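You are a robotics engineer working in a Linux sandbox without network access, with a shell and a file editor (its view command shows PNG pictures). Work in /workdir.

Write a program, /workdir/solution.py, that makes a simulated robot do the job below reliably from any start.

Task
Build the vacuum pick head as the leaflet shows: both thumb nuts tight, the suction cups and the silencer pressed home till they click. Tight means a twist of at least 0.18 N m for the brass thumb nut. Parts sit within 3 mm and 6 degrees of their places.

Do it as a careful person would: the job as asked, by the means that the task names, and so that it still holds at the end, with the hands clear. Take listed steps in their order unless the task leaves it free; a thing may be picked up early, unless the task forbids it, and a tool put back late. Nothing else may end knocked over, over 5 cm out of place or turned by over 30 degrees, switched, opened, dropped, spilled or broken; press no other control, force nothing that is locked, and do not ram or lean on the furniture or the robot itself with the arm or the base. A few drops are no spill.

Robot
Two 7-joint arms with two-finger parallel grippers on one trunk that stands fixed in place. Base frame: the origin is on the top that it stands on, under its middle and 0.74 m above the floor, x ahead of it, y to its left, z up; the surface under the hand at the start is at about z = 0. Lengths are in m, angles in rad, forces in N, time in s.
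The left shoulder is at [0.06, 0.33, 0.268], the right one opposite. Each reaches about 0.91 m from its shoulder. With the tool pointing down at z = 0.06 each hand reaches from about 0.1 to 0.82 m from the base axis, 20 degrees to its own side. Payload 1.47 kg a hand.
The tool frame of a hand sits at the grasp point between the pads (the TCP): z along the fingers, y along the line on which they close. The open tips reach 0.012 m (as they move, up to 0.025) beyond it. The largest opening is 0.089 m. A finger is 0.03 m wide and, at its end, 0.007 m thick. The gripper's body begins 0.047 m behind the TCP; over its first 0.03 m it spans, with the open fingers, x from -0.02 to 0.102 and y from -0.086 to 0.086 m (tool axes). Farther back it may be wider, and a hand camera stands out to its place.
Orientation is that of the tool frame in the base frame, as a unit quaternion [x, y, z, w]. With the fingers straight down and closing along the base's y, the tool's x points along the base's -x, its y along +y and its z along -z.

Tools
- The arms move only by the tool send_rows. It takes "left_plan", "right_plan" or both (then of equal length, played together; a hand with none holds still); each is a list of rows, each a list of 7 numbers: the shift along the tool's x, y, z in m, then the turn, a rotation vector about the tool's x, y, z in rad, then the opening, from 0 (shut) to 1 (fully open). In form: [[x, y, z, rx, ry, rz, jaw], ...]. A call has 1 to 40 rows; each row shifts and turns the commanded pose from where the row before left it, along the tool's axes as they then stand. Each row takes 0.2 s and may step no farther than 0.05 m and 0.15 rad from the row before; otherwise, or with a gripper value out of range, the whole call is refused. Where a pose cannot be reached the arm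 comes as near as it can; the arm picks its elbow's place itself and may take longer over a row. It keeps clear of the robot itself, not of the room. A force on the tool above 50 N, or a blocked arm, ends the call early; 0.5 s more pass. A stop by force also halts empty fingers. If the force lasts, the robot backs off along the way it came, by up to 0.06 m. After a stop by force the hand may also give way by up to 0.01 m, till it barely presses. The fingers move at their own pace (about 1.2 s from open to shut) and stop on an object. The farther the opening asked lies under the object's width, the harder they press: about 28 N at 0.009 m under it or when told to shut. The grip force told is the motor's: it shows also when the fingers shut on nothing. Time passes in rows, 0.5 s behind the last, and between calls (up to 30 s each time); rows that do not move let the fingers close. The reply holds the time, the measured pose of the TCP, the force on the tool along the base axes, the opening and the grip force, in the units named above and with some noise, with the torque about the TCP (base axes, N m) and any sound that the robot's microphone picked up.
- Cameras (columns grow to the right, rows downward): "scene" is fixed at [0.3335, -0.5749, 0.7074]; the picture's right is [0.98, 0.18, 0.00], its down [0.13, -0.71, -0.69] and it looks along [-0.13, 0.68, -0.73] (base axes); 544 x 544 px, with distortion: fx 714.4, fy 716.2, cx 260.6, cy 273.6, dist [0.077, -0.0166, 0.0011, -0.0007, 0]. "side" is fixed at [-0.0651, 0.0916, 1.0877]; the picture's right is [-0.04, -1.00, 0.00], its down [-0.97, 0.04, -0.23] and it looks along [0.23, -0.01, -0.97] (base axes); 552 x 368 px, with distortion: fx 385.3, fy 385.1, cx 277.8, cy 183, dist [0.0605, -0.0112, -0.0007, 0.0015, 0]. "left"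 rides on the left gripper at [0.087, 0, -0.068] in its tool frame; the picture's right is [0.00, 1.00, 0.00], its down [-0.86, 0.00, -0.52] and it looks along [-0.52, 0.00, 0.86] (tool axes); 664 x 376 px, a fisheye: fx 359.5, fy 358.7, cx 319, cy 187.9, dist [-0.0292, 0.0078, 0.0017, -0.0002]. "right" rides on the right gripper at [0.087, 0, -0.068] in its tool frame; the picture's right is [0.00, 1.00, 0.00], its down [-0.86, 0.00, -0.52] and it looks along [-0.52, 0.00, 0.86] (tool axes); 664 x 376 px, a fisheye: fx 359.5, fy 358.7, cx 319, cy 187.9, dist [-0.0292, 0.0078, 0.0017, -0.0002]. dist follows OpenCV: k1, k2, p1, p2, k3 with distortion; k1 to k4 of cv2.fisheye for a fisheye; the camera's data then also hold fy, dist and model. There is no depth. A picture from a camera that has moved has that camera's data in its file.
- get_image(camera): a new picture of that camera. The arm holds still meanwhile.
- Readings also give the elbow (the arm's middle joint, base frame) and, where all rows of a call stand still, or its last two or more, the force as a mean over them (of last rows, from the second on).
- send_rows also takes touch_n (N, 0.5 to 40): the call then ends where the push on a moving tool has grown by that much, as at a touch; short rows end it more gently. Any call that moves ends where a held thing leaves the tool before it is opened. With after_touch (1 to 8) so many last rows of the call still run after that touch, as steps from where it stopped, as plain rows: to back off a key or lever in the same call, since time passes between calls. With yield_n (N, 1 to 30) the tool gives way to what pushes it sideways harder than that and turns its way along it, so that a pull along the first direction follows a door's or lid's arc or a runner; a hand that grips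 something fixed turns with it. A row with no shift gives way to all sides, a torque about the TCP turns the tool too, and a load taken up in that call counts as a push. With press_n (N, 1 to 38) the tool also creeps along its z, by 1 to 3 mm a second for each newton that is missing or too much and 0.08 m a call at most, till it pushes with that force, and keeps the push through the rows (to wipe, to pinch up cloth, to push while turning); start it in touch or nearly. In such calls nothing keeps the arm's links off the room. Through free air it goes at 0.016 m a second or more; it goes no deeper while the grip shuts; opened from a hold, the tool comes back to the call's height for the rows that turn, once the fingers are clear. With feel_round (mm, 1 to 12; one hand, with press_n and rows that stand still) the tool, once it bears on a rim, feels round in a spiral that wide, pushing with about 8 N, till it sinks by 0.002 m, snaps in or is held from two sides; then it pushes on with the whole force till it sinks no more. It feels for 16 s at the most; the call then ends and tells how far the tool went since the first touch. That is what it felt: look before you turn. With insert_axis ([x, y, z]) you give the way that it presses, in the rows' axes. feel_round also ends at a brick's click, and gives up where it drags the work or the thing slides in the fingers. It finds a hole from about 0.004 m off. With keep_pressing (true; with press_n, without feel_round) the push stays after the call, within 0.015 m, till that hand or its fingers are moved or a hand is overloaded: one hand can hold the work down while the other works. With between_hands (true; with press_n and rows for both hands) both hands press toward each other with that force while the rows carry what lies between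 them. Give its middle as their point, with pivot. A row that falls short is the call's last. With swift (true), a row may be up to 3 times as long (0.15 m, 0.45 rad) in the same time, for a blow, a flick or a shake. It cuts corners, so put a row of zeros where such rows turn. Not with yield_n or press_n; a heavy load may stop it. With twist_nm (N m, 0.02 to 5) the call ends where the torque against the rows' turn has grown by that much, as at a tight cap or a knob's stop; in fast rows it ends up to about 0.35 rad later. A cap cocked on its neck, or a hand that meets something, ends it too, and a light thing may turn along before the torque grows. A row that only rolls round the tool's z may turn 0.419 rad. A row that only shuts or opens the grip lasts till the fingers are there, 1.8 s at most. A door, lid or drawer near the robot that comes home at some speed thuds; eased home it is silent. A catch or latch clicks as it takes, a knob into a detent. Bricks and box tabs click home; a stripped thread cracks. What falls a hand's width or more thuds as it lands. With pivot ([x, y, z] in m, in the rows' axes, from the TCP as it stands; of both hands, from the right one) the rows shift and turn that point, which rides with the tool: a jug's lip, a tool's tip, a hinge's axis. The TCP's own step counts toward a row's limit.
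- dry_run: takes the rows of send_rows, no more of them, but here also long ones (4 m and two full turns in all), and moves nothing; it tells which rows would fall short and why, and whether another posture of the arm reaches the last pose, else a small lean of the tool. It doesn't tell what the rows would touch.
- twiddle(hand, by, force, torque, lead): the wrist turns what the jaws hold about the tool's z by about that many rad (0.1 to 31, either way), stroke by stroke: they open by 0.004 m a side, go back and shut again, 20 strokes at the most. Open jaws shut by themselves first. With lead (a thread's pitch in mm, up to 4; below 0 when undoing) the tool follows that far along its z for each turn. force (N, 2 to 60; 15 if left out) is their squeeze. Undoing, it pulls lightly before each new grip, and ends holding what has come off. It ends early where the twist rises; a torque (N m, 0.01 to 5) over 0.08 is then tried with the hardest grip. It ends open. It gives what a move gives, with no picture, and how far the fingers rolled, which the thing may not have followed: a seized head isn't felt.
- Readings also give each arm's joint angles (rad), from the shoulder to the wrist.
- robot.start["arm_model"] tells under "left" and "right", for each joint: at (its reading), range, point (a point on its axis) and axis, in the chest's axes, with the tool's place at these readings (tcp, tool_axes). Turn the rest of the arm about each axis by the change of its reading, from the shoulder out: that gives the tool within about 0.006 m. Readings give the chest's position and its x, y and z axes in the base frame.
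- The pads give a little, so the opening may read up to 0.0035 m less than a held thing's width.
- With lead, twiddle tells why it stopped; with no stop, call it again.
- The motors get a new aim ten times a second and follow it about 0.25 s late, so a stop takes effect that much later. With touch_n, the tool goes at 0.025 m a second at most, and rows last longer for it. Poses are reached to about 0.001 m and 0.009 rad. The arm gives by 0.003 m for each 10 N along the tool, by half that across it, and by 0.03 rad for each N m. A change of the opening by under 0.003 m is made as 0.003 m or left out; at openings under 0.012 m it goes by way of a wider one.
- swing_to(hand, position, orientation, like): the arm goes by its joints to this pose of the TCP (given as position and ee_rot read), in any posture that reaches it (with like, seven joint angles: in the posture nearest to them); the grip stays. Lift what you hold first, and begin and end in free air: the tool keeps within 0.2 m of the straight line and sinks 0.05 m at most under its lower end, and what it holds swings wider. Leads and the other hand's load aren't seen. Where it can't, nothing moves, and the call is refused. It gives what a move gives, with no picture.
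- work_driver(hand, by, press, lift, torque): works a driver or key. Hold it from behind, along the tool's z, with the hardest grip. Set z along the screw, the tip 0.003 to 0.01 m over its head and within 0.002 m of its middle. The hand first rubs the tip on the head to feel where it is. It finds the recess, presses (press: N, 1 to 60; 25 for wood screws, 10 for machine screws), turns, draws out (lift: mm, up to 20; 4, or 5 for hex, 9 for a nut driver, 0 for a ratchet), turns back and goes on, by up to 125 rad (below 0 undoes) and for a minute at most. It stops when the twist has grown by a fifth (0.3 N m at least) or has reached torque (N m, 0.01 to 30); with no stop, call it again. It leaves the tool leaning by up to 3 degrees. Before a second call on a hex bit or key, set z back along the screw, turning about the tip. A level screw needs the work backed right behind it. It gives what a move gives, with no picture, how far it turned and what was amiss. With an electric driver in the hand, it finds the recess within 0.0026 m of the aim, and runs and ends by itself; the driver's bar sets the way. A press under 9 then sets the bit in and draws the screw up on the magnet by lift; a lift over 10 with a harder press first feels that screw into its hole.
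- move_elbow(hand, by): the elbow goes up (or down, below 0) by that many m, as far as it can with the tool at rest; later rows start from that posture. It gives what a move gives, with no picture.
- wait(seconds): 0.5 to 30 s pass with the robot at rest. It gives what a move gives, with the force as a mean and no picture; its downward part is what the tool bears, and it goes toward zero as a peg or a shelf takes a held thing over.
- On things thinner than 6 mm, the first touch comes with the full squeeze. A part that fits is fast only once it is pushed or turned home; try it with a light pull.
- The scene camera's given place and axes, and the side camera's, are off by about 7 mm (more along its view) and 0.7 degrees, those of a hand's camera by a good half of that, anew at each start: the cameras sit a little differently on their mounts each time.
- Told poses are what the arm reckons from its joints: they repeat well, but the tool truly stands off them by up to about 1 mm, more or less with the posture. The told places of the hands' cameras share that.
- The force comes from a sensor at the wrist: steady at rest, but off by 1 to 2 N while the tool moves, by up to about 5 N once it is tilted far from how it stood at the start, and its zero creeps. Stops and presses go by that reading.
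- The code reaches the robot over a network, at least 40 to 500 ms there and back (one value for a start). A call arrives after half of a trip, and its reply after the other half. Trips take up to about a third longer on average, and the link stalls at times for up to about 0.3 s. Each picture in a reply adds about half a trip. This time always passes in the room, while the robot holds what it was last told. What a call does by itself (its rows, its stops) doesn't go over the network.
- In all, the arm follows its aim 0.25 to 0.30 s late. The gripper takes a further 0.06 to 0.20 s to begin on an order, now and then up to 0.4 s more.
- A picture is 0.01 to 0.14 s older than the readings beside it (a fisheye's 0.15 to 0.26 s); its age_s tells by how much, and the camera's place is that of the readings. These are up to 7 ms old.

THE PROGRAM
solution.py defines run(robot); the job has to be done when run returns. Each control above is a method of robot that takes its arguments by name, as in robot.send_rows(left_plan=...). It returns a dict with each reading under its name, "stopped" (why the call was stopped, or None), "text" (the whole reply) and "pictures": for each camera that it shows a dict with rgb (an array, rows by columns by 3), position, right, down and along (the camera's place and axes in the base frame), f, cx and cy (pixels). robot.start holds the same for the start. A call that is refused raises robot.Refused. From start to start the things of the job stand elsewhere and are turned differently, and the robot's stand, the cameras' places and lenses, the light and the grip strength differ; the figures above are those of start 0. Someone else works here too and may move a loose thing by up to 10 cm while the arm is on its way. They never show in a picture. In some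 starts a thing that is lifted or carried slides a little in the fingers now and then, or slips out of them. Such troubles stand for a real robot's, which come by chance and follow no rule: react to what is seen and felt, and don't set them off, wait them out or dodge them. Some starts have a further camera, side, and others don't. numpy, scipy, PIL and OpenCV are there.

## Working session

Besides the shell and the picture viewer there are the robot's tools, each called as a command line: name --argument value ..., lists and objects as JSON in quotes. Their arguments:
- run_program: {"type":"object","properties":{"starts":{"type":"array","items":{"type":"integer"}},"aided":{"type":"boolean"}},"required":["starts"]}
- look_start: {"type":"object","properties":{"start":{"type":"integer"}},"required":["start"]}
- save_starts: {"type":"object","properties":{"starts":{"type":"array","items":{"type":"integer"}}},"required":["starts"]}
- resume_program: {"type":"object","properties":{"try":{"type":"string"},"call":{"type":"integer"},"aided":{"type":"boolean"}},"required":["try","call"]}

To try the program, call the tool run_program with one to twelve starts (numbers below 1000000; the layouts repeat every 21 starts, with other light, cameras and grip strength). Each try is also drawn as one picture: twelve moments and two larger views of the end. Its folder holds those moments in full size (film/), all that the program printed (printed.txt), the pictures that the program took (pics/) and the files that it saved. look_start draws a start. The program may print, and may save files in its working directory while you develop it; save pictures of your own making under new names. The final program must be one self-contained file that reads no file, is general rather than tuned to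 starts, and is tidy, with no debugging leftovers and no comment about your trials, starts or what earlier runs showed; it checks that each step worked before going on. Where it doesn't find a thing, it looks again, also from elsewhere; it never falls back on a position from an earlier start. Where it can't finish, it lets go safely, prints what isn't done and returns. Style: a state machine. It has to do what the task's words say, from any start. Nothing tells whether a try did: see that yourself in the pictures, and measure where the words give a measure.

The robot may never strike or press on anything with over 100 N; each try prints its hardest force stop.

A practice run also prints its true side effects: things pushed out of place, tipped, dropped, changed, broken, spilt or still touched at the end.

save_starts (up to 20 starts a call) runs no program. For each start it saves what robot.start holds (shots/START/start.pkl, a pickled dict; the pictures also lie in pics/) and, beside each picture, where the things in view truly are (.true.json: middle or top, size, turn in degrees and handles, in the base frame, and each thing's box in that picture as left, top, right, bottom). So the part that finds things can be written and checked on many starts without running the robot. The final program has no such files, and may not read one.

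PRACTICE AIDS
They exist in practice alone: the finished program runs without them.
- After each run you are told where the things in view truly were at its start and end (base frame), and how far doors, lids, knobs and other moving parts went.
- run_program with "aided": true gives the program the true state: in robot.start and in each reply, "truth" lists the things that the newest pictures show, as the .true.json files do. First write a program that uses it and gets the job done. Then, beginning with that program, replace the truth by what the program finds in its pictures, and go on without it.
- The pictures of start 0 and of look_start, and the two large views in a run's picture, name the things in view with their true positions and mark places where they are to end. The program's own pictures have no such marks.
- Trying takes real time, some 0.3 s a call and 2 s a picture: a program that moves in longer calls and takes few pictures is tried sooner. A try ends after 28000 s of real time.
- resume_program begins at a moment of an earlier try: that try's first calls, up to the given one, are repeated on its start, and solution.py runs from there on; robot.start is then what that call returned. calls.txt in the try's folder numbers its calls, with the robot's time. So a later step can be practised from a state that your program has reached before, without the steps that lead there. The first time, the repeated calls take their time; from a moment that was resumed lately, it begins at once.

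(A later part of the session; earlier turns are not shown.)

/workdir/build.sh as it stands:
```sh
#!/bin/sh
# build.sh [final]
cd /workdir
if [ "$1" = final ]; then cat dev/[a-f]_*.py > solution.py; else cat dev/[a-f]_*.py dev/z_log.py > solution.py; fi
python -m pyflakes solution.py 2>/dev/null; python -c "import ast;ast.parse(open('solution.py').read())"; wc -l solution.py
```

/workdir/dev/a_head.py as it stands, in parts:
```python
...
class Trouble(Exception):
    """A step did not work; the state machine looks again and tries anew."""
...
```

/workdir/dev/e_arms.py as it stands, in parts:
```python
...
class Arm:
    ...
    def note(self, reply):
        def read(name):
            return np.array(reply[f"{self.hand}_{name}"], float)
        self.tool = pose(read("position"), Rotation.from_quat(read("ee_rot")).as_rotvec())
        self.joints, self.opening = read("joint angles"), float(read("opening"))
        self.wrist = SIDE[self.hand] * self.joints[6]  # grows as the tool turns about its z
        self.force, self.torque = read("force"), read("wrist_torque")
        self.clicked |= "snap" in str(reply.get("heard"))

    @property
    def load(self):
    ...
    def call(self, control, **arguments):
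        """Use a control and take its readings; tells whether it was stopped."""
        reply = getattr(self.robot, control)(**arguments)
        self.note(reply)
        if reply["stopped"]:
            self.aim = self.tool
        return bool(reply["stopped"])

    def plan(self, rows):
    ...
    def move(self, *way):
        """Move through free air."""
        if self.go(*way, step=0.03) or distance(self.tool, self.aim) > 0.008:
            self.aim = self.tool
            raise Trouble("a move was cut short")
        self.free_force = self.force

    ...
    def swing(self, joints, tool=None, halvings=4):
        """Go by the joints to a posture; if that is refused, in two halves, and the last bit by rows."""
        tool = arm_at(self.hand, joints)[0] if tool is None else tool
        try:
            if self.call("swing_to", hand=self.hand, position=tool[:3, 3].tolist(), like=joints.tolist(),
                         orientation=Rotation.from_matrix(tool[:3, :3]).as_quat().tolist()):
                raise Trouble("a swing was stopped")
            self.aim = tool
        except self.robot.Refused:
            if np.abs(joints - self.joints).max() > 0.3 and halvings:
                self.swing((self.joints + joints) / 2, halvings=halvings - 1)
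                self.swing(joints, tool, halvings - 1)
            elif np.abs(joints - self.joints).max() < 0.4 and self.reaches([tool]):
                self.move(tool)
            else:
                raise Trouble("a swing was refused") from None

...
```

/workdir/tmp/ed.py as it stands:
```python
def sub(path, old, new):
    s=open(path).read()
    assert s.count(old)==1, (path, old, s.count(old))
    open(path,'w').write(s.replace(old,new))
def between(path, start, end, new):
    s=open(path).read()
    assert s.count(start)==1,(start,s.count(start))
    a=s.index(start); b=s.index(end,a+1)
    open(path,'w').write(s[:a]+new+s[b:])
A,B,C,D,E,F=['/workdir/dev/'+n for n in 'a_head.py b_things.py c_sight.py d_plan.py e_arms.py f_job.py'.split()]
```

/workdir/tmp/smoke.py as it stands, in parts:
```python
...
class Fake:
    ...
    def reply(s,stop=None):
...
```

```bash
cd /workdir/tmp && cat > e93.py <<'E'
from ed import *
sub(E,'''        self.clicked |= "snap" in str(reply.get("heard"))
''','''        self.clicked |= "snap" in str(reply.get("heard"))
        self.stop = reply.get("stopped")
''')
sub(E,'''        if reply["stopped"]:
            self.aim = self.tool
        return bool(reply["stopped"])
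''','''        if self.stop:
            self.aim = self.tool
        return bool(self.stop)
''')
sub(E,'''raise Trouble("a move was cut short")''','''raise Trouble(self.stop or "a move fell short")''')
sub(E,'''raise Trouble("a swing was stopped")''','''raise Trouble(self.stop)''')
E
python e93.py; cat ../dev/a_head.py; sed -n 276,352p ../dev/d_plan.py
```

```text
import copy
import enum
import functools
import heapq
import itertools
from dataclasses import dataclass, field, replace

import cv2
import numpy as np
from scipy import ndimage
from scipy.spatial import ConvexHull, cKDTree
from scipy.spatial.transform import Rotation

HANDS = ("left", "right")
SIDE = {"left": -1.0, "right": 1.0}
OTHER = {"left": "right", "right": "left"}
UP = np.array([0.0, 0.0, 1.0])
rad = np.radians


class Trouble(Exception):
    """A step did not work; the state machine looks again and tries anew."""


# ---------------------------------------------------------------- geometry

def unit(v):
    return v / np.maximum(np.linalg.norm(v, axis=-1, keepdims=True), 1e-12)


def dot(a, b):
    return np.sum(a * b, axis=-1)


def wrap(angle):
    return (angle + np.pi) % (2 * np.pi) - np.pi


def pose(shift=(0, 0, 0), turn=(0, 0, 0)):
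    """4 x 4 pose (or a stack of them) from a shift and a rotation vector."""
    shift, turn = np.broadcast_arrays(np.asarray(shift, float), np.asarray(turn, float))
    out = np.zeros(shift.shape[:-1] + (4, 4))
    turns = Rotation.from_rotvec(turn.reshape(-1, 3).copy()).as_matrix()
    out[..., :3, :3] = turns.reshape(shift.shape[:-1] + (3, 3))
    out[..., :3, 3] = shift
    out[..., 3, 3] = 1
    return out


def about(axis, angle):
    """Pose (or a stack) that turns about the x, y or z axis: 0, 1 or 2."""
    return pose(turn=np.asarray(angle, float)[..., None] * np.eye(3)[axis])


def inverse(frame):
    return np.linalg.inv(frame)


def carry(frame, points):
    """Points given in a frame (or a stack of frames), in its parent frame."""
    points = np.asarray(points, float)
    if points.ndim == 1:
        return frame[..., :3, :3] @ points + frame[..., :3, 3]
    return points @ np.swapaxes(frame[..., :3, :3], -1, -2) + frame[..., None, :3, 3]


def shifted(frame, by):
    out = np.array(frame)
    out[..., :3, 3] += by
    return out


def distance(one, other):
    return np.linalg.norm(one[:3, 3] - other[:3, 3])


def turn_of(frame):
    return Rotation.from_matrix(frame[..., :3, :3]).as_rotvec()


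def yaw_of(frame):
    return np.arctan2(frame[..., 1, 0], frame[..., 0, 0])


def lean_of(frame):
    """Angle between a tool's z and straight down."""
    return np.arccos(np.clip(-frame[..., 2, 2], -1, 1))


def flat(x, y, yaw=0.0, z=0.0):
    return pose((x, y, z), (0, 0, yaw))


POINTING_DOWN = about(0, np.pi)


def tool_at(point, yaw, lean=0.0):
    """Tool pose with its x toward yaw; a positive lean tips its z that way too."""
    return shifted(about(2, yaw) @ POINTING_DOWN @ about(1, lean), point)


# -------------------------------------------------------------------- arms
# The left arm mirrors the right one. Links are given for the folded right arm.

SHOULDER = np.array([0.06, -0.33, 0.268])
JOINT_POINTS = np.array([[0, 0, 0], [0, 0, 0], [0, 0, .293], [.0525, 0, .293],
                         [.13, 0, -.0495], [.13, 0, -.0495], [.206, 0, -.1465]])
JOINT_AXES = np.array([[0, 0, 1], [0, 1, 0], [0, 0, 1], [0, 1, 0],
                       [0, 0, -1], [0, 1, 0], [0, 0, -1]], float)
JOINT_ZERO = np.array([0, 0, 0, np.pi, 0, 0, 0])
FOLDED_TOOL = pose((.206, 0, -.2965)) @ POINTING_DOWN
WRIST_BACK, WRIST_OUT = 0.247, 0.076
UPPER_ARM, FOREARM = np.hypot(.0525, .293), np.hypot(.0775, .3425)
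UPPER_BEND, FORE_BEND = np.arctan2(.0525, .293), np.arctan2(.0775, .3425)
LINKS = [(0, (0, 0, -.25), (0, 0, -.1), .048), (1, (0, 0, -.1), (0, 0, 0), .048),
         (1, (0, 0, 0), (0, .07, 0), .048), (2, (0, .08, 0), (0, .08, .118), .046),
         (2, (0, .08, .118), (0, 0, .118), .046), (2, (0, 0, .118), (0, 0, .2), .044),
         (3, (0, 0, .2), (.0525, 0, .293), .044), (4, (.0525, -.07, .293), (.13, -.07, .213), .042),
         (4, (.13, -.07, .213), (.13, 0, .15), .042), (5, (.13, 0, .15), (.13, .05, -.0495), .042),
         (6, (.13, 0, -.0495), (.206, 0, -.0495), .042), (6, (.206, 0, -.0495), (.206, 0, -.14), .041)]


def beads(start, end, radius, gap=0.03):
    """A capsule as a row of spheres (x, y, z, radius)."""
    count = int(np.ceil(np.linalg.norm(np.subtract(end, start)) / gap)) + 1
    return np.c_[np.linspace(start, end, count), np.full(count, radius)]


LINK_BEADS = [np.vstack([beads(a, b, r) for n, a, b, r in LINKS if n == link]) for link in range(7)]
BEAD_LINK = np.concatenate([np.full(len(b), n) for n, b in enumerate(LINK_BEADS)])


def base_of(hand):
    return SHOULDER[:2] * [1, SIDE[hand]]


def mirrored(hand, tool):
    flip = np.array([1, SIDE[hand], 1, 1])
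    return tool * flip * flip[:, None]


def link_frames(joints):
    """Poses of the right arm's links at these joint angles (one set or a stack)."""
    joints = np.asarray(joints, float) - JOINT_ZERO
    frames = [np.broadcast_to(pose(SHOULDER), joints.shape[:-1] + (4, 4))]
    for n, point in enumerate(JOINT_POINTS):
        frames.append(frames[-1] @ pose(point, joints[..., n, None] * JOINT_AXES[n]) @ pose(-point))
    return frames


def arm_at(hand, joints):
    """The tool's pose, and spheres that cover the arm's links."""
    frames = link_frames(joints)
    spheres = np.concatenate([place_beads(f, b) for f, b in zip(frames, LINK_BEADS)], axis=-2)
    return mirrored(hand, frames[7] @ FOLDED_TOOL), spheres * [1, SIDE[hand], 1, 1]


def place_beads(frame, spheres):
    centres = carry(frame, spheres[:, :3])
    return np.concatenate([centres, np.broadcast_to(spheres[:, 3:], centres.shape[:-1] + (1,))], -1)


def posture(hand, tool):
    """Elbow-up joint angles for tool poses, and how far (rad) they stay from the joints' ends."""
    tool = mirrored(hand, tool)
    along = tool[..., :3, 2]
    head = tool[..., :3, 3] - WRIST_BACK * along - SHOULDER
    forearm = unit(head * [1, 1, 0]) - 0.5 * UP
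    outward = np.zeros_like(head)
    for _ in range(14):
        aim = unit(forearm - dot(forearm, along)[..., None] * along)
        outward = unit(0.4 * outward + 0.6 * aim)
        wrist = head - WRIST_OUT * outward
        heading = unit(wrist * [1, 1, 0])
        reach = np.linalg.norm(wrist, axis=-1)
        at_shoulder = np.arccos(np.clip(
            (UPPER_ARM ** 2 + reach ** 2 - FOREARM ** 2) / (2 * UPPER_ARM * reach), -1, 1))
        at_elbow = np.arccos(np.clip(
            (UPPER_ARM ** 2 + FOREARM ** 2 - reach ** 2) / (2 * UPPER_ARM * FOREARM), -1, 1))
        q2 = np.arccos(wrist[..., 2] / reach) - at_shoulder - UPPER_BEND
        q4 = np.pi - at_elbow + UPPER_BEND + FORE_BEND
        forearm = np.sin(q2 + q4)[..., None] * heading + np.cos(q2 + q4)[..., None] * UP
    across, hinge = np.cross(UP, heading), np.cross(outward, along)
    q1 = np.arctan2(heading[..., 1], heading[..., 0])
    q5 = np.arctan2(dot(np.cross(across, hinge), forearm), dot(across, hinge))
    q6 = np.arccos(np.clip(dot(forearm, along), -1, 1))
    q7 = np.arctan2(dot(np.cross(outward, tool[..., :3, 0]), along), dot(outward, tool[..., :3, 0]))
    room = np.min([2.6 - abs(q1), q2 + 1.9, 3.14 - q4, q4 - 0.75, 2.2 - abs(q5), q6 - 0.2,
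                   3.0 - q6, 2.95 - abs(q7), 0.4 - 4 * np.linalg.norm(aim - outward, axis=-1)], axis=0)
    return np.stack([q1, q2, 0 * q1, q4, q5, q6, q7], -1), room


def around_base(hand, radius, heading, height, lean=0.0):
    """Tool pose at a heading from the arm's base (positive: inward), the camera on its far side."""
    point = SHOULDER * [1, 1, 0] + [radius * np.cos(heading), radius * np.sin(heading), height]
    return mirrored(hand, tool_at(point, heading, lean))


# -------------------------------------------------------------------- hand

WIDEST, HALF_FINGER = 0.0888, 0.015
BODY_BEADS = np.vstack([
    beads((0, -.016, -.095), (0, .016, -.095), .038), beads((0, -.008, -.13), (0, .008, -.13), .04),
    beads((0, -.035, -.07), (0, .035, -.07), .02), beads((.035, 0, -.13), (.08, 0, -.08), .012, .015),
    [[.088, 0, -.07, .023], [-.044, 0, -.11, .023]]])
POST_BEADS = np.vstack([[[0, 0, .01, .047], [0, 0, .04, .045]],
                        beads((-.08, 0, .1), (.045, 0, .1), .024, .015),
                        beads((-.02, 0, .1), (-.15, 0, .7), .022, .025)])


def tip(opening):
    """How far the finger tips stand beyond the TCP."""
    return np.sqrt(0.055 ** 2 - (opening / 2 - 0.009) ** 2) - 0.0309


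def finger_beads(opening):
    """Spheres that cover both fingers, in the tool's frame."""
    finger = [(x, .0035, -back, .0035) for x in np.linspace(-.0115, .0115, 5) for back in (.0035, .009, .015)]
    finger += [(x, .006, -back, .006) for x in (-.009, 0, .009) for back in (.024, .033, .042)]
    finger += [(-.005, .013, -.05, .012), (.005, .013, -.05, .012), (0, .022, -.067, .02)]
    finger = np.array(finger) + [0, opening / 2, tip(opening), 0]
    return np.vstack([finger, finger * [1, -1, 1, 1]])


def base_beads(hand):
    """Spheres that cover the flange and the plugs at an arm's foot."""
    turns = np.linspace(0, 2 * np.pi, 24, endpoint=False)
    flange = np.c_[.053 * np.cos(turns), .053 * np.sin(turns), 0 * turns + .004, 0 * turns + .011]
    return np.vstack([flange, beads((-.05, 0, .03), (-.085, 0, .03), .025, .02)]) + [*base_of(hand), 0, 0]
        return costs + snug + 20 * np.maximum(overhang, 0)

    def work_toll(self, space, tools, kind, opening, seat=None, slide=0.0):
        """The same for poses in which the fingers take or leave a part, on a seat or elsewhere."""
        costs, live = np.full(len(tools), np.inf), lowest_corner(tools, kind.width) > -0.002
        if seat:
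            tools = above(tools, kind.width, MANIFOLD.top + 0.002)
            live &= lean_of(tools) < (0.06 if kind is NUT else 0.6)
        if live.any():
            tools, rise = tools[live], RISE if seat else LIFT
            way = [withdrawn(tools, 0, back) for back in (0, BACK / 2, BACK)]
            way += [tools @ about(2, turn) for turn in (0.7, -0.7) if seat and kind is NUT]
            way += [shifted(tools, slide + rise * UP), withdrawn(tools)]
            costs[live] = self.toll(space, way, opening, finger_beads(kind.width))
        return costs

    def picks(self, thing, hand, opening, over):
        """Errands that take a thing in one grasp: the best, or one for each hold that comes of it."""
        lying, spins = attitude(thing) == 1, spins_of(thing.kind)
        turns, skew = spins if thing.kind.round else np.eye(4), np.arctan2(-over[0, 1], over[1, 1])
        if lying:
            spins, turns = HALF_TURNS, about(2, skew * (abs(skew) < 2 * SKEW))
        floor = 0.0003 if thing in self.world.things else MANIFOLD.top + 0.002
        tools = above(stance(thing) @ spins @ over, thing.kind.width, floor)
        holds = inverse(tools) @ stance(thing) @ turns @ inverse(stance(thing)) @ thing.frame
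        if (Solids([(thing.kind, holds[0])]).distance(BODY_BEADS[:, :3]) - BODY_BEADS[:, 3]).min() < 0.004:
            return []
        space, slide = self.space(hand, self.world.without(thing)), escape(thing)
        costs = self.work_toll(space, tools, thing.kind, opening, slide=slide)
        live = np.isfinite(costs)
        if live.any() and min(apart(column, thing) for column in COLUMNS) < 0.05:
            laden = self.toll(space, [withdrawn(shifted(tools[live], slide))], thing.kind.width,
                              place_beads(holds[0], thing.beads()))
            costs[live] = np.maximum(costs[live], laden)
        return [Errand(hand, thing, opening, tools[n], holds[n], cost=costs[n])
                for n in np.argsort(costs)[:2 if spins is HALF_TURNS else 1] if np.isfinite(costs[n])]

    def deliver(self, errand, targets, costs, seat=None):
        """An errand completed by the cheapest of some targets; its cost is inf if its hold allows none."""
        if not len(targets):
            return replace(errand, cost=np.inf)
        space, kind = self.space(errand.hand, self.world.without(errand.thing)), errand.thing.kind
        if not (seat or kind.round):  # fingers that reach below a flat part let it go a little above the table
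            drops = np.clip(-lowest_corner(targets @ inverse(errand.hold), kind.width) - 0.001, 0, 0.007)
            targets, costs = shifted(targets, drops[:, None] * UP), costs + 200 * drops
        costs = costs + self.work_toll(space, targets @ inverse(errand.hold), kind, errand.opening, seat)
        return replace(errand, target=targets[np.argmin(costs)], seat=seat, cost=errand.cost + costs.min())

    def errand(self, thing, offer, seat=None):
        """The cheapest errand that brings a thing to a target that is on offer for its hand, or None."""
        best, limit, offer = None, np.inf, functools.cache(offer)
        for cost, opening, over in grasps(thing):
            if seat and abs(over[0, 3]) > 0.045:
                continue
            for hand in sorted(HANDS, key=lambda hand: hand != self.arm.hand):
                least = cost + (0.5 if hand == self.arm.hand else 3.0)
                for pick in self.picks(thing, hand, opening, over) if least < limit else []:
                    if cost + pick.cost + np.min(offer(hand)[1], initial=np.inf) < limit:
                        errand = self.deliver(replace(pick, cost=cost + pick.cost), *offer(hand), seat)
                        if errand.cost < limit:
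                            best, limit = errand, errand.cost
        return best

    def ease(self, hand, points):
        """How freely an upright hand works at some points of the table, from 0 (not at all) to 1."""
        space = self.space(hand, self.world.of_kind(EASEL))
        radius = np.linalg.norm(points[..., :2] - base_of(hand), axis=-1)
        room = np.minimum(*(space.room(points * [1, 1, 0] + z * UP, 0.13) for z in (0.12, 0.22)))
        return np.clip(np.min([(radius - .21) / .06, (.71 - radius) / .1, (room - .05) / .08], axis=0), 0, 1)

    def clearance(self, kind, frames, things):
        """The free room round a kind in each of some frames on the table."""
        half = kind.half_length - kind.width / 2
        points = carry(frames, np.vstack([beads((-half, 0, z), (half, 0, z), 0, 0.035)[:, :3] for z in (0.008, 0.04)]))
        room = np.minimum(self.space(HANDS[0], things).room(points, 0.08), self.world.inland(points) - 0.02)
        return room.min(axis=-1) - kind.width / 2
```

```bash
cd /workdir && python - <<'E'
p='dev/a_head.py';s=open(p).read()
doc='''"""Builds the vacuum pick head: filter, gasket, cup plate, thumb nuts, suction cups and silencer, in that order.

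The hand cameras find each thing by fitting its known shape to the edges in their pictures (World). The Planner
chooses the next errand: a part, a hand, a grasp and a target. The state machine (Job) carries it out and checks
each step by sight, touch or sound; after a step that did not work it looks again and plans anew.
"""
'''
open(p,'w').write(doc+s)
E
./build.sh && export OMP_NUM_THREADS=1 && P=0.3 python tmp/smoke.py 6 2>&1 | tail -4; awk 'length>125{print FILENAME": "FNR": "length}' dev/[a-f]_*.py
```

```text
2388 solution.py
INSERT: the suction cup does not find its way in
CARRY: the silencer is not in the fingers
The pick head is built.
6 calls 527
dev/d_plan.py: 562: 129
```

run_program --starts '[183,184,185,186,187,188,189,190,191,192,193,194]' --aided true

```text
start 183: the program ran to its end; ended at 791 s after 529 calls; force stops 0; side effects: none; picture: runs/037_start183/film.png
truly, at the start (base frame, m): sintered filter middle [0.173, -0.43, 0.007], turned -105.0 degrees; hard gasket middle [0.18, 0.347, 0.016], turned -91.0 degrees; cup plate middle [0.331, 0.389, 0.017], turned -89.0 degrees; brass thumb nut middle [0.082, -0.053, 0.008], turned -32.0 degrees; brass thumb nut middle [0.054, -0.225, 0.008], turned -63.0 degrees; suction cup middle [0.216, -0.268, 0.012], turned 141.0 degrees; suction cup middle [0.294, -0.322, 0.012], turned 36.0 degrees; suction cup middle [0.272, -0.016, 0.012], turned -107.0 degrees; suction cup middle [0.297, -0.093, 0.012], turned 91.0 degrees; suction cup middle [0.009, -0.112, 0.012], turned -158.0 degrees; plug-in silencer middle [0.089, -0.151, 0.02], turned -79.0 degrees; pick head leaflet middle [0.503, -0.035, 0.133], turned -80.0 degrees; vacuum manifold middle [0.16, 0.034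, 0.024], turned -90.0 degrees; peg board middle [0.25, -0.275, 0.011], turned -90.0 degrees
truly, at the end (base frame, m): sintered filter middle [0.199, 0.068, 0.021], turned 90.0 degrees; hard gasket middle [0.2, 0.067, 0.026], turned 90.0 degrees; cup plate middle [0.2, 0.067, 0.038], turned -90.0 degrees; brass thumb nut middle [0.2, 0.164, 0.044], turned -38.0 degrees; brass thumb nut middle [0.2, -0.03, 0.044], turned -38.0 degrees; suction cup middle [0.2, 0.042, 0.052], turned -145.0 degrees; suction cup middle [0.2, 0.017, 0.052], turned 81.0 degrees; suction cup middle [0.2, 0.117, 0.052], turned -107.0 degrees; suction cup middle [0.2, 0.092, 0.052], turned -149.0 degrees; suction cup middle [0.2, 0.067, 0.052], turned 160.0 degrees; plug-in silencer middle [0.2, -0.079, 0.035], turned -79.0 degrees
[113 p12] CARRY: the filter does not show in the fingers as it should
[117 p13] CARRY: the filter does not show in the fingers as it should
[196 p21] RELEASE: the gasket is not home
The pick head is built.
clock 791.2 pictures 58 cpu 87

start 184: the program ran to its end; ended at 1170 s after 652 calls; force stops 0; side effects: none; picture: runs/037_start184/film.png
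truly, at the start (base frame, m): sintered filter middle [0.121, -0.716, 0.007], turned 48.0 degrees; hard gasket middle [0.129, 0.064, 0.016], turned -97.0 degrees; cup plate middle [0.238, 0.085, 0.024], turned 86.0 degrees; brass thumb nut middle [0.059, -0.246, 0.008], turned -69.0 degrees; brass thumb nut middle [0.116, -0.562, 0.008], turned 72.0 degrees; suction cup middle [0.114, -0.25, 0.012], turned -13.0 degrees; suction cup middle [0.211, -0.717, 0.012], turned 39.0 degrees; suction cup middle [0.229, -0.716, 0.012], turned 97.0 degrees; suction cup middle [0.336, -0.683, 0.012], turned -23.0 degrees; suction cup middle [0.043, -0.647, 0.012], turned -44.0 degrees; plug-in silencer middle [0.058, -0.496, 0.02], turned -152.0 degrees; pick head leaflet middle [0.429, -0.135, 0.133], turned -103.0 degrees; peg board middle [0.243, -0.547, 0.011], turned -98.0 degrees; plate rest middle [0.173, 0.059, 0.007], turned -97.0 degrees; vacuum manifold middle [0.16, -0.266, 0.024], turned -90.0 degrees
truly, at the end (base frame, m): sintered filter middle [0.316, 0.183, 0.021], turned 90.0 degrees; hard gasket middle [0.317, 0.183, 0.026], turned -90.0 degrees; cup plate middle [0.317, 0.183, 0.038], turned 90.0 degrees; brass thumb nut middle [0.318, 0.087, 0.044], turned -44.0 degrees; brass thumb nut middle [0.317, 0.281, 0.044], turned 99.0 degrees; suction cup middle [0.317, 0.233, 0.052], turned -133.0 degrees; suction cup middle [0.317, 0.183, 0.052], turned 132.0 degrees; suction cup middle [0.317, 0.158, 0.052], turned 71.0 degrees; suction cup middle [0.317, 0.208, 0.052], turned 12.0 degrees; suction cup middle [0.317, 0.133, 0.052], turned 89.0 degrees; plug-in silencer middle [0.318, 0.038, 0.035], turned -136.0 degrees
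[788 p56] GRASP: the fingers shut on 0.0000 m instead of the suction cup
The pick head is built.
clock 1170.2 pictures 83 cpu 90

start 185: the program ran to its end; ended at 807 s after 490 calls; force stops 0; side effects: none; picture: runs/037_start185/film.png
truly, at the start (base frame, m): sintered filter middle [0.217, 0.207, 0.007], turned 95.0 degrees; hard gasket middle [0.058, 0.548, 0.016], turned -63.0 degrees; cup plate middle [0.171, 0.628, 0.021], turned -58.0 degrees; brass thumb nut middle [0.157, -0.087, 0.008], turned 115.0 degrees; brass thumb nut middle [0.385, -0.162, 0.008], turned 24.0 degrees; suction cup middle [0.247, 0.3, 0.012], turned -128.0 degrees; suction cup middle [0.267, 0.101, 0.012], turned 180.0 degrees; suction cup middle [0.312, 0.056, 0.012], turned -114.0 degrees; suction cup middle [0.267, 0.197, 0.012], turned 151.0 degrees; suction cup middle [0.009, -0.146, 0.012], turned -179.0 degrees; plug-in silencer middle [0.343, -0.041, 0.02], turned 167.0 degrees; pick head leaflet middle [0.404, 0.306, 0.133], turned -90.0 degrees; peg board middle [0.25, -0.075, 0.011], turned -90.0 degrees; plate rest middle [0.099, 0.568, 0.007], turned -63.0 degrees; vacuum manifold middle [0.16, 0.234, 0.024], turned -90.0 degrees
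truly, at the end (base frame, m): sintered filter middle [0.319, -0.193, 0.021], turned 90.0 degrees; hard gasket middle [0.32, -0.194, 0.026], turned -90.0 degrees; cup plate middle [0.32, -0.194, 0.038], turned -90.0 degrees; brass thumb nut middle [0.32, -0.291, 0.044], turned 139.0 degrees; brass thumb nut middle [0.32, -0.097, 0.044], turned -24.0 degrees; suction cup middle [0.32, -0.244, 0.052], turned 8.0 degrees; suction cup middle [0.32, -0.194, 0.052], turned -150.0 degrees; suction cup middle [0.32, -0.169, 0.052], turned -113.0 degrees; suction cup middle [0.32, -0.219, 0.052], turned -179.0 degrees; suction cup middle [0.32, -0.144, 0.052], turned -120.0 degrees; plug-in silencer middle [0.32, -0.34, 0.035], turned -178.0 degrees
[132 p11] CARRY: the filter is not in the fingers
The pick head is built.
clock 807.0 pictures 47 cpu 53

start 186: the simulator could not run this start; take another

start 187: the program ran to its end; ended at 722 s after 473 calls; force stops 0; side effects: none; picture: runs/037_start187/film.png
truly, at the start (base frame, m): sintered filter middle [0.087, 0.634, 0.007], turned -84.0 degrees; hard gasket middle [0.201, -0.105, 0.016], turned 100.0 degrees; cup plate middle [0.327, -0.041, 0.01], turned -83.0 degrees; brass thumb nut middle [-0.008, 0.186, 0.008], turned -156.0 degrees; brass thumb nut middle [0.26, 0.318, 0.008], turned -152.0 degrees; suction cup middle [0.317, 0.614, 0.012], turned 86.0 degrees; suction cup middle [0.247, 0.659, 0.012], turned 94.0 degrees; suction cup middle [0.003, 0.231, 0.012], turned -161.0 degrees; suction cup middle [0.172, 0.637, 0.028], turned 31.0 degrees; suction cup middle [0.137, 0.67, 0.012], turned -82.0 degrees; plug-in silencer middle [0.025, 0.516, 0.02],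 turned 133.0 degrees; peg board middle [0.186, 0.576, 0.011], turned 87.0 degrees; vacuum manifold middle [0.19, 0.216, 0.024], turned 90.0 degrees; plate rest middle [0.157, -0.113, 0.007], turned 100.0 degrees
truly, at the end (base frame, m): sintered filter middle [0.247, 0.139, 0.021], turned -119.0 degrees; hard gasket middle [0.246, 0.139, 0.026], turned 61.0 degrees; cup plate middle [0.246, 0.139, 0.038], turned -119.0 degrees; brass thumb nut middle [0.292, 0.224, 0.044], turned -174.0 degrees; brass thumb nut middle [0.199, 0.054, 0.044], turned -160.0 degrees; suction cup middle [0.234, 0.118, 0.052], turned 12.0 degrees; suction cup middle [0.258, 0.161, 0.052], turned -24.0 degrees; suction cup middle [0.222, 0.096, 0.052], turned -177.0 degrees; suction cup middle [0.246, 0.139, 0.052], turned 2.0 degrees; suction cup middle [0.27, 0.183, 0.052], turned 161.0 degrees; plug-in silencer middle [0.316, 0.267, 0.035], turned 134.0 degrees
[227 p20] GRASP: the fingers shut on 0.0000 m instead of the thumb nut
The pick head is built.
clock 722.0 pictures 49 cpu 70

start 188: the program ran to its end; ended at 764 s after 476 calls; force stops 0; side effects: none; picture: runs/037_start188/film.png
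truly, at the start (base frame, m): sintered filter middle [0.022, 0.106, 0.007], turned 147.0 degrees; hard gasket middle [0.121, 0.598, 0.016], turned -103.0 degrees; cup plate middle [0.205, 0.616, 0.024], turned 72.0 degrees; brass thumb nut middle [0.113, -0.19, 0.008], turned 50.0 degrees; brass thumb nut middle [0.211, -0.242, 0.008], turned -116.0 degrees; suction cup middle [0.158, -0.006, 0.012], turned -26.0 degrees; suction cup middle [0.293, 0.236, 0.012], turned 40.0 degrees; suction cup middle [0.329, 0.048, 0.012], turned -47.0 degrees; suction cup middle [0.057, 0.074, 0.025], turned 161.0 degrees; suction cup middle [0.261, 0.077, 0.028], turned -10.0 degrees; plug-in silencer middle [0.062, -0.072, 0.02], turned 146.0 degrees; pick head leaflet middle [0.515, 0.168, 0.133], turned -89.0 degrees; plate rest middle [0.164, 0.588, 0.007], turned -103.0 degrees; peg board middle [0.269, -0.021, 0.011], turned -92.0 degrees
truly, at the end (base frame, m): sintered filter middle [0.34, -0.116, 0.021], turned 90.0 degrees; hard gasket middle [0.34, -0.116, 0.026], turned 89.0 degrees; cup plate middle [0.341, -0.116, 0.038], turned -90.0 degrees; brass thumb nut middle [0.34, -0.212, 0.044], turned 71.0 degrees; brass thumb nut middle [0.341, -0.018, 0.044], turned -90.0 degrees; suction cup middle [0.341, -0.116, 0.052], turned -42.0 degrees; suction cup middle [0.34, -0.166, 0.052], turned -37.0 degrees; suction cup middle [0.341, -0.066, 0.052], turned -78.0 degrees; suction cup middle [0.341, -0.141, 0.052], turned 161.0 degrees; suction cup middle [0.341, -0.091, 0.052], turned -45.0 degrees; plug-in silencer middle [0.34, -0.261, 0.035], turned -114.0 degrees
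The pick head is built.
clock 763.6 pictures 50 cpu 64

start 189: the program ran to its end; ended at 910 s after 573 calls; force stops 1, the hardest at 56 N; side effects: ph board was pushed out of place; picture: runs/037_start189/film.png
truly, at the start (base frame, m): sintered filter middle [0.086, 0.188, 0.007], turned 98.0 degrees; hard gasket middle [0.146, 0.509, 0.016], turned -104.0 degrees; cup plate middle [0.284, 0.415, 0.017], turned 62.0 degrees; brass thumb nut middle [0.329, -0.019, 0.008], turned -9.0 degrees; brass thumb nut middle [0.071, 0.05, 0.008], turned 70.0 degrees; suction cup middle [0.009, 0.226, 0.012], turned 172.0 degrees; suction cup middle [0.343, -0.138, 0.012], turned 131.0 degrees; suction cup middle [0.281, 0.267, 0.012], turned 166.0 degrees; suction cup middle [0.159, -0.252, 0.012], turned 103.0 degrees; suction cup middle [0.091, 0.023, 0.007], turned 29.0 degrees; plug-in silencer middle [0.079, -0.158, 0.02], turned -20.0 degrees; pick head leaflet middle [0.482, 0.109, 0.133], turned -94.0 degrees; peg board middle [0.25, -0.075, 0.011], turned -90.0 degrees; shipper leaflet middle [0.861, 0.285, 0.133], turned 90.0 degrees; plate rest middle [0.19, 0.498, 0.007], turned -104.0 degrees
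truly, at the end (base frame, m): sintered filter middle [0.262, 0.145, 0.021], turned -135.0 degrees; hard gasket middle [0.262, 0.145, 0.026], turned -135.0 degrees; cup plate middle [0.262, 0.145, 0.038], turned 45.0 degrees; brass thumb nut middle [0.193, 0.076, 0.044], turned 137.0 degrees; brass thumb nut middle [0.33, 0.214, 0.044], turned 128.0 degrees; suction cup middle [0.244, 0.127, 0.052], turned -54.0 degrees; suction cup middle [0.297, 0.18, 0.052], turned -75.0 degrees; suction cup middle [0.227, 0.109, 0.052], turned 135.0 degrees; suction cup middle [0.262, 0.145, 0.052], turned -47.0 degrees; suction cup middle [0.28, 0.162, 0.052], turned -15.0 degrees; plug-in silencer middle [0.365, 0.248, 0.035], turned -5.0 degrees
[74 p9] SEARCH: stopped (right hand): the force on the tool passed its limit at 56 N (the readings are from after the stop); the commanded pose is now the measured one
[207 p22] GRASP: the fingers met something above the cup plate
[665 p50] CARRY: stopped (left hand): the arm was blocked (hand on something outside); the commanded pose is now the measured one
[667 p50] CARRY: stopped (left hand): the arm was blocked (hand on something outside); the commanded pose is now the measured one
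The pick head is built.
clock 909.8 pictures 71 cpu 154

start 190: the program ran to its end; ended at 737 s after 450 calls; force stops 0; side effects: none; picture: runs/037_start190/film.png
truly, at the start (base frame, m): sintered filter middle [0.03, -0.634, 0.007], turned 47.0 degrees; hard gasket middle [0.211, 0.042, 0.016], turned -73.0 degrees; cup plate middle [0.265, 0.109, 0.022], turned 120.0 degrees; brass thumb nut middle [0.059, -0.444, 0.008], turned -12.0 degrees; brass thumb nut middle [0.083, -0.497, 0.008], turned 74.0 degrees; suction cup middle [0.251, -0.654, 0.012], turned -31.0 degrees; suction cup middle [0.101, -0.222, 0.012], turned -8.0 degrees; suction cup middle [0.117, -0.672, 0.012], turned 9.0 degrees; suction cup middle [0.331, -0.317, 0.012], turned 12.0 degrees; suction cup middle [0.083, -0.615, 0.012], turned -77.0 degrees; plug-in silencer middle [0.22, -0.302, 0.02], turned -167.0 degrees; pick head leaflet middle [0.516, -0.243, 0.133], turned -93.0 degrees; plate rest middle [0.254, 0.055, 0.007], turned -73.0 degrees; peg board middle [0.217, -0.632, 0.011], turned -97.0 degrees; shipper leaflet middle [0.861, -0.215, 0.133], turned 90.0 degrees
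truly, at the end (base frame, m): sintered filter middle [0.262, -0.143, 0.021], turned 180.0 degrees; hard gasket middle [0.262, -0.143, 0.026], turned 180.0 degrees; cup plate middle [0.263, -0.143, 0.038], turned 180.0 degrees; brass thumb nut middle [0.36, -0.142, 0.044], turned 69.0 degrees; brass thumb nut middle [0.166, -0.142, 0.044], turned -156.0 degrees; suction cup middle [0.263, -0.143, 0.052], turned 116.0 degrees; suction cup middle [0.313, -0.143, 0.052], turned -48.0 degrees; suction cup middle [0.213, -0.143, 0.052], turned 23.0 degrees; suction cup middle [0.288, -0.143, 0.052], turned -34.0 degrees; suction cup middle [0.238, -0.143, 0.052], turned -63.0 degrees; plug-in silencer middle [0.117, -0.142, 0.035], turned -152.0 degrees
[212 p20] GRASP: stopped in row 4 (right hand): the held thing left the tool; the commanded pose is now the measured one
The pick head is built.
clock 737.0 pictures 51 cpu 80

start 191: the program ran to its end; ended at 737 s after 444 calls; force stops 0; side effects: none; picture: runs/037_start191/film.png
truly, at the start (base frame, m): sintered filter middle [0.128, -0.215, 0.007], turned -144.0 degrees; hard gasket middle [0.068, 0.528, 0.016], turned -72.0 degrees; cup plate middle [0.13, 0.606, 0.023], turned -85.0 degrees; brass thumb nut middle [0.377, -0.107, 0.008], turned 59.0 degrees; brass thumb nut middle [0.036, 0.186, 0.008], turned 118.0 degrees; suction cup middle [0.241, -0.233, 0.012], turned 48.0 degrees; suction cup middle [0.228, 0.153, 0.012], turned -111.0 degrees; suction cup middle [0.338, -0.191, 0.012], turned -91.0 degrees; suction cup middle [0.071, 0.107, 0.012], turned 89.0 degrees; suction cup middle [0.224, 0.204, 0.012], turned 138.0 degrees; plug-in silencer middle [0.197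, 0.023, 0.02], turned 168.0 degrees; pick head leaflet middle [0.453, 0.262, 0.133], turned -78.0 degrees; peg board middle [0.25, -0.075, 0.011], turned -90.0 degrees; vacuum manifold middle [0.16, 0.234, 0.024], turned -90.0 degrees; plate rest middle [0.111, 0.543, 0.007], turned -72.0 degrees
truly, at the end (base frame, m): sintered filter middle [0.424, -0.155, 0.021], turned -105.0 degrees; hard gasket middle [0.424, -0.155, 0.026], turned -106.0 degrees; cup plate middle [0.424, -0.155, 0.038], turned -106.0 degrees; brass thumb nut middle [0.451, -0.062, 0.044], turned 55.0 degrees; brass thumb nut middle [0.399, -0.249, 0.044], turned -54.0 degrees; suction cup middle [0.431, -0.131, 0.052], turned 31.0 degrees; suction cup middle [0.424, -0.155, 0.052], turned -134.0 degrees; suction cup middle [0.438, -0.107, 0.052], turned -77.0 degrees; suction cup middle [0.411, -0.203, 0.052], turned -16.0 degrees; suction cup middle [0.418, -0.179, 0.052], turned 139.0 degrees; plug-in silencer middle [0.386, -0.296, 0.035], turned 93.0 degrees
[90 p8] GRASP: stopped in row 6 (right hand): the held thing left the tool; the commanded pose is now the measured one
[140 p13] CARRY: the filter does not show in the fingers as it should
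[144 p14] CARRY: the filter does not show in the fingers as it should
The pick head is built.
clock 737.2 pictures 50 cpu 51

start 192: the program ran to its end; ended at 736 s after 481 calls; force stops 0; side effects: none; picture: runs/037_start192/film.png
truly, at the start (base frame, m): sintered filter middle [0.078, 0.139, 0.007], turned -96.0 degrees; hard gasket middle [0.027, 0.544, 0.016], turned -81.0 degrees; cup plate middle [0.196, 0.53, 0.01], turned 126.0 degrees; brass thumb nut middle [0.346, 0.025, 0.008], turned -5.0 degrees; brass thumb nut middle [0.242, 0.197, 0.008], turned -164.0 degrees; suction cup middle [0.026, 0.1, 0.012], turned 113.0 degrees; suction cup middle [0.337, 0.311, 0.012], turned 30.0 degrees; suction cup middle [0.007, 0.183, 0.012], turned -136.0 degrees; suction cup middle [0.207, -0.224, 0.012], turned 1.0 degrees; suction cup middle [0.02, -0.143, 0.012], turned 19.0 degrees; plug-in silencer middle [0.073, -0.02, 0.02], turned -38.0 degrees; pick head leaflet middle [0.529, 0.207, 0.133], turned -98.0 degrees; peg board middle [0.25, -0.075, 0.011], turned -90.0 degrees
truly, at the end (base frame, m): sintered filter middle [0.343, -0.198, 0.021], turned -90.0 degrees; hard gasket middle [0.342, -0.199, 0.026], turned -90.0 degrees; cup plate middle [0.343, -0.2, 0.038], turned 90.0 degrees; brass thumb nut middle [0.342, -0.296, 0.044], turned -52.0 degrees; brass thumb nut middle [0.343, -0.102, 0.044], turned -154.0 degrees; suction cup middle [0.343, -0.2, 0.052], turned -159.0 degrees; suction cup middle [0.343, -0.175, 0.052], turned -60.0 degrees; suction cup middle [0.343, -0.15, 0.052], turned -122.0 degrees; suction cup middle [0.342, -0.25, 0.052], turned 31.0 degrees; suction cup middle [0.342, -0.225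, 0.052], turned 94.0 degrees; plug-in silencer middle [0.343, -0.053, 0.035], turned 36.0 degrees
[206 p17] GRASP: the fingers met something above the cup plate
The pick head is built.
clock 736.1 pictures 46 cpu 59

start 193: the program ran to its end; ended at 761 s after 524 calls; force stops 0; side effects: none; picture: runs/037_start193/film.png
truly, at the start (base frame, m): sintered filter middle [0.07, -0.193, 0.007], turned 97.0 degrees; hard gasket middle [0.112, 0.555, 0.016], turned -81.0 degrees; cup plate middle [0.261, 0.401, 0.018], turned -84.0 degrees; brass thumb nut middle [0.323, 0.124, 0.008], turned -91.0 degrees; brass thumb nut middle [0.056, 0.076, 0.008], turned 73.0 degrees; suction cup middle [0.319, -0.186, 0.012], turned -167.0 degrees; suction cup middle [0.3, -0.033, 0.012], turned 25.0 degrees; suction cup middle [0.253, 0.153, 0.012], turned 45.0 degrees; suction cup middle [0.178, -0.238, 0.012], turned 131.0 degrees; suction cup middle [0.228, -0.202, 0.028], turned 4.0 degrees; plug-in silencer middle [0.219, 0.088, 0.02], turned -151.0 degrees; pick head leaflet middle [0.489, 0.2, 0.133], turned -87.0 degrees; vacuum manifold middle [0.16, 0.234, 0.024], turned -90.0 degrees; peg board middle [0.233, -0.088, 0.011], turned -88.0 degrees
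truly, at the end (base frame, m): sintered filter middle [0.387, -0.158, 0.021], turned 119.0 degrees; hard gasket middle [0.387, -0.158, 0.026], turned 119.0 degrees; cup plate middle [0.387, -0.159, 0.038], turned 119.0 degrees; brass thumb nut middle [0.34, -0.074, 0.044], turned -155.0 degrees; brass thumb nut middle [0.434, -0.243, 0.044], turned 73.0 degrees; suction cup middle [0.362, -0.115, 0.052], turned -167.0 degrees; suction cup middle [0.374, -0.137, 0.052], turned -38.0 degrees; suction cup middle [0.411, -0.202, 0.052], turned 29.0 degrees; suction cup middle [0.399, -0.181, 0.052], turned 131.0 degrees; suction cup middle [0.387, -0.159, 0.052], turned 33.0 degrees; plug-in silencer middle [0.458, -0.286, 0.035], turned -92.0 degrees
[439 p29] CARRY: the thumb nut is not in the fingers
The pick head is built.
clock 761.2 pictures 52 cpu 70

start 194: the program ran to its end; ended at 315 s after 153 calls; force stops 0; side effects: none; picture: runs/037_start194/film.png
truly, at the start (base frame, m): sintered filter middle [0.301, 0.4, 0.007], turned 102.0 degrees; hard gasket middle [0.223, -0.137, 0.016], turned 74.0 degrees; cup plate middle [0.163, -0.093, 0.024], turned 69.0 degrees; brass thumb nut middle [0.243, 0.426, 0.008], turned -107.0 degrees; brass thumb nut middle [0.316, 0.246, 0.008], turned -108.0 degrees; suction cup middle [0.292, 0.445, 0.025], turned -111.0 degrees; suction cup middle [0.324, 0.418, 0.012], turned -25.0 degrees; suction cup middle [0.196, 0.584, 0.012], turned 74.0 degrees; suction cup middle [0.016, 0.656, 0.012], turned -175.0 degrees; suction cup middle [0.026, 0.411, 0.012], turned -171.0 degrees; plug-in silencer middle [0.191, 0.619, 0.02], turned -174.0 degrees; peg board middle [0.1, 0.525,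 0.011], turned 90.0 degrees
truly, at the end (base frame, m): sintered filter middle [0.301, 0.4, 0.007], turned 102.0 degrees; hard gasket middle [0.223, -0.137, 0.016], turned 74.0 degrees; cup plate middle [0.163, -0.093, 0.024], turned 69.0 degrees; brass thumb nut middle [0.243, 0.426, 0.008], turned -107.0 degrees; brass thumb nut middle [0.316, 0.246, 0.008], turned -108.0 degrees; suction cup middle [0.292, 0.445, 0.025], turned -111.0 degrees; suction cup middle [0.324, 0.418, 0.012], turned -25.0 degrees; suction cup middle [0.196, 0.584, 0.012], turned 74.0 degrees; suction cup middle [0.016, 0.656, 0.012], turned -175.0 degrees; suction cup middle [0.026, 0.411, 0.012], turned -171.0 degrees; plug-in silencer middle [0.191, 0.619, 0.02], turned -174.0 degrees
[138 p15] INSPECT: no way is found to bring a filter to its seat
[151 p16] INSPECT: no way is found to bring a filter to its seat
[160 p17] INSPECT: no way is found to bring a filter to its seat
[173 p18] INSPECT: no way is found to bring a filter to its seat
[189 p19] INSPECT: no way is found to bring a filter to its seat
[196 p20] INSPECT: no way is found to bring a filter to its seat
[212 p21] INSPECT: no way is found to bring a filter to its seat
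[225 p22] INSPECT: no way is found to bring a filter to its seat
[234 p23] INSPECT: no way is found to bring a filter to its seat
[247 p24] INSPECT: no way is found to bring a filter to its seat
[264 p25] INSPECT: no way is found to bring a filter to its seat
[271 p26] INSPECT: no way is found to bring a filter to its seat
[285 p27] INSPECT: no way is found to bring a filter to its seat
[299 p28] INSPECT: no way is found to bring a filter to its seat
[306 p29] INSPECT: no way is found to bring a filter to its seat
Not done: filter in its pocket, gasket over the studs, cup plate over the studs, thumb nut 1 tight, thumb nut 2 tight, suction cup 1 clicked home, suction cup 2 clicked home, suction cup 3 clicked home, suction cup 4 clicked home, suction cup 5 clicked home, silencer clicked home
clock 315.2 pictures 30 cpu 72
```

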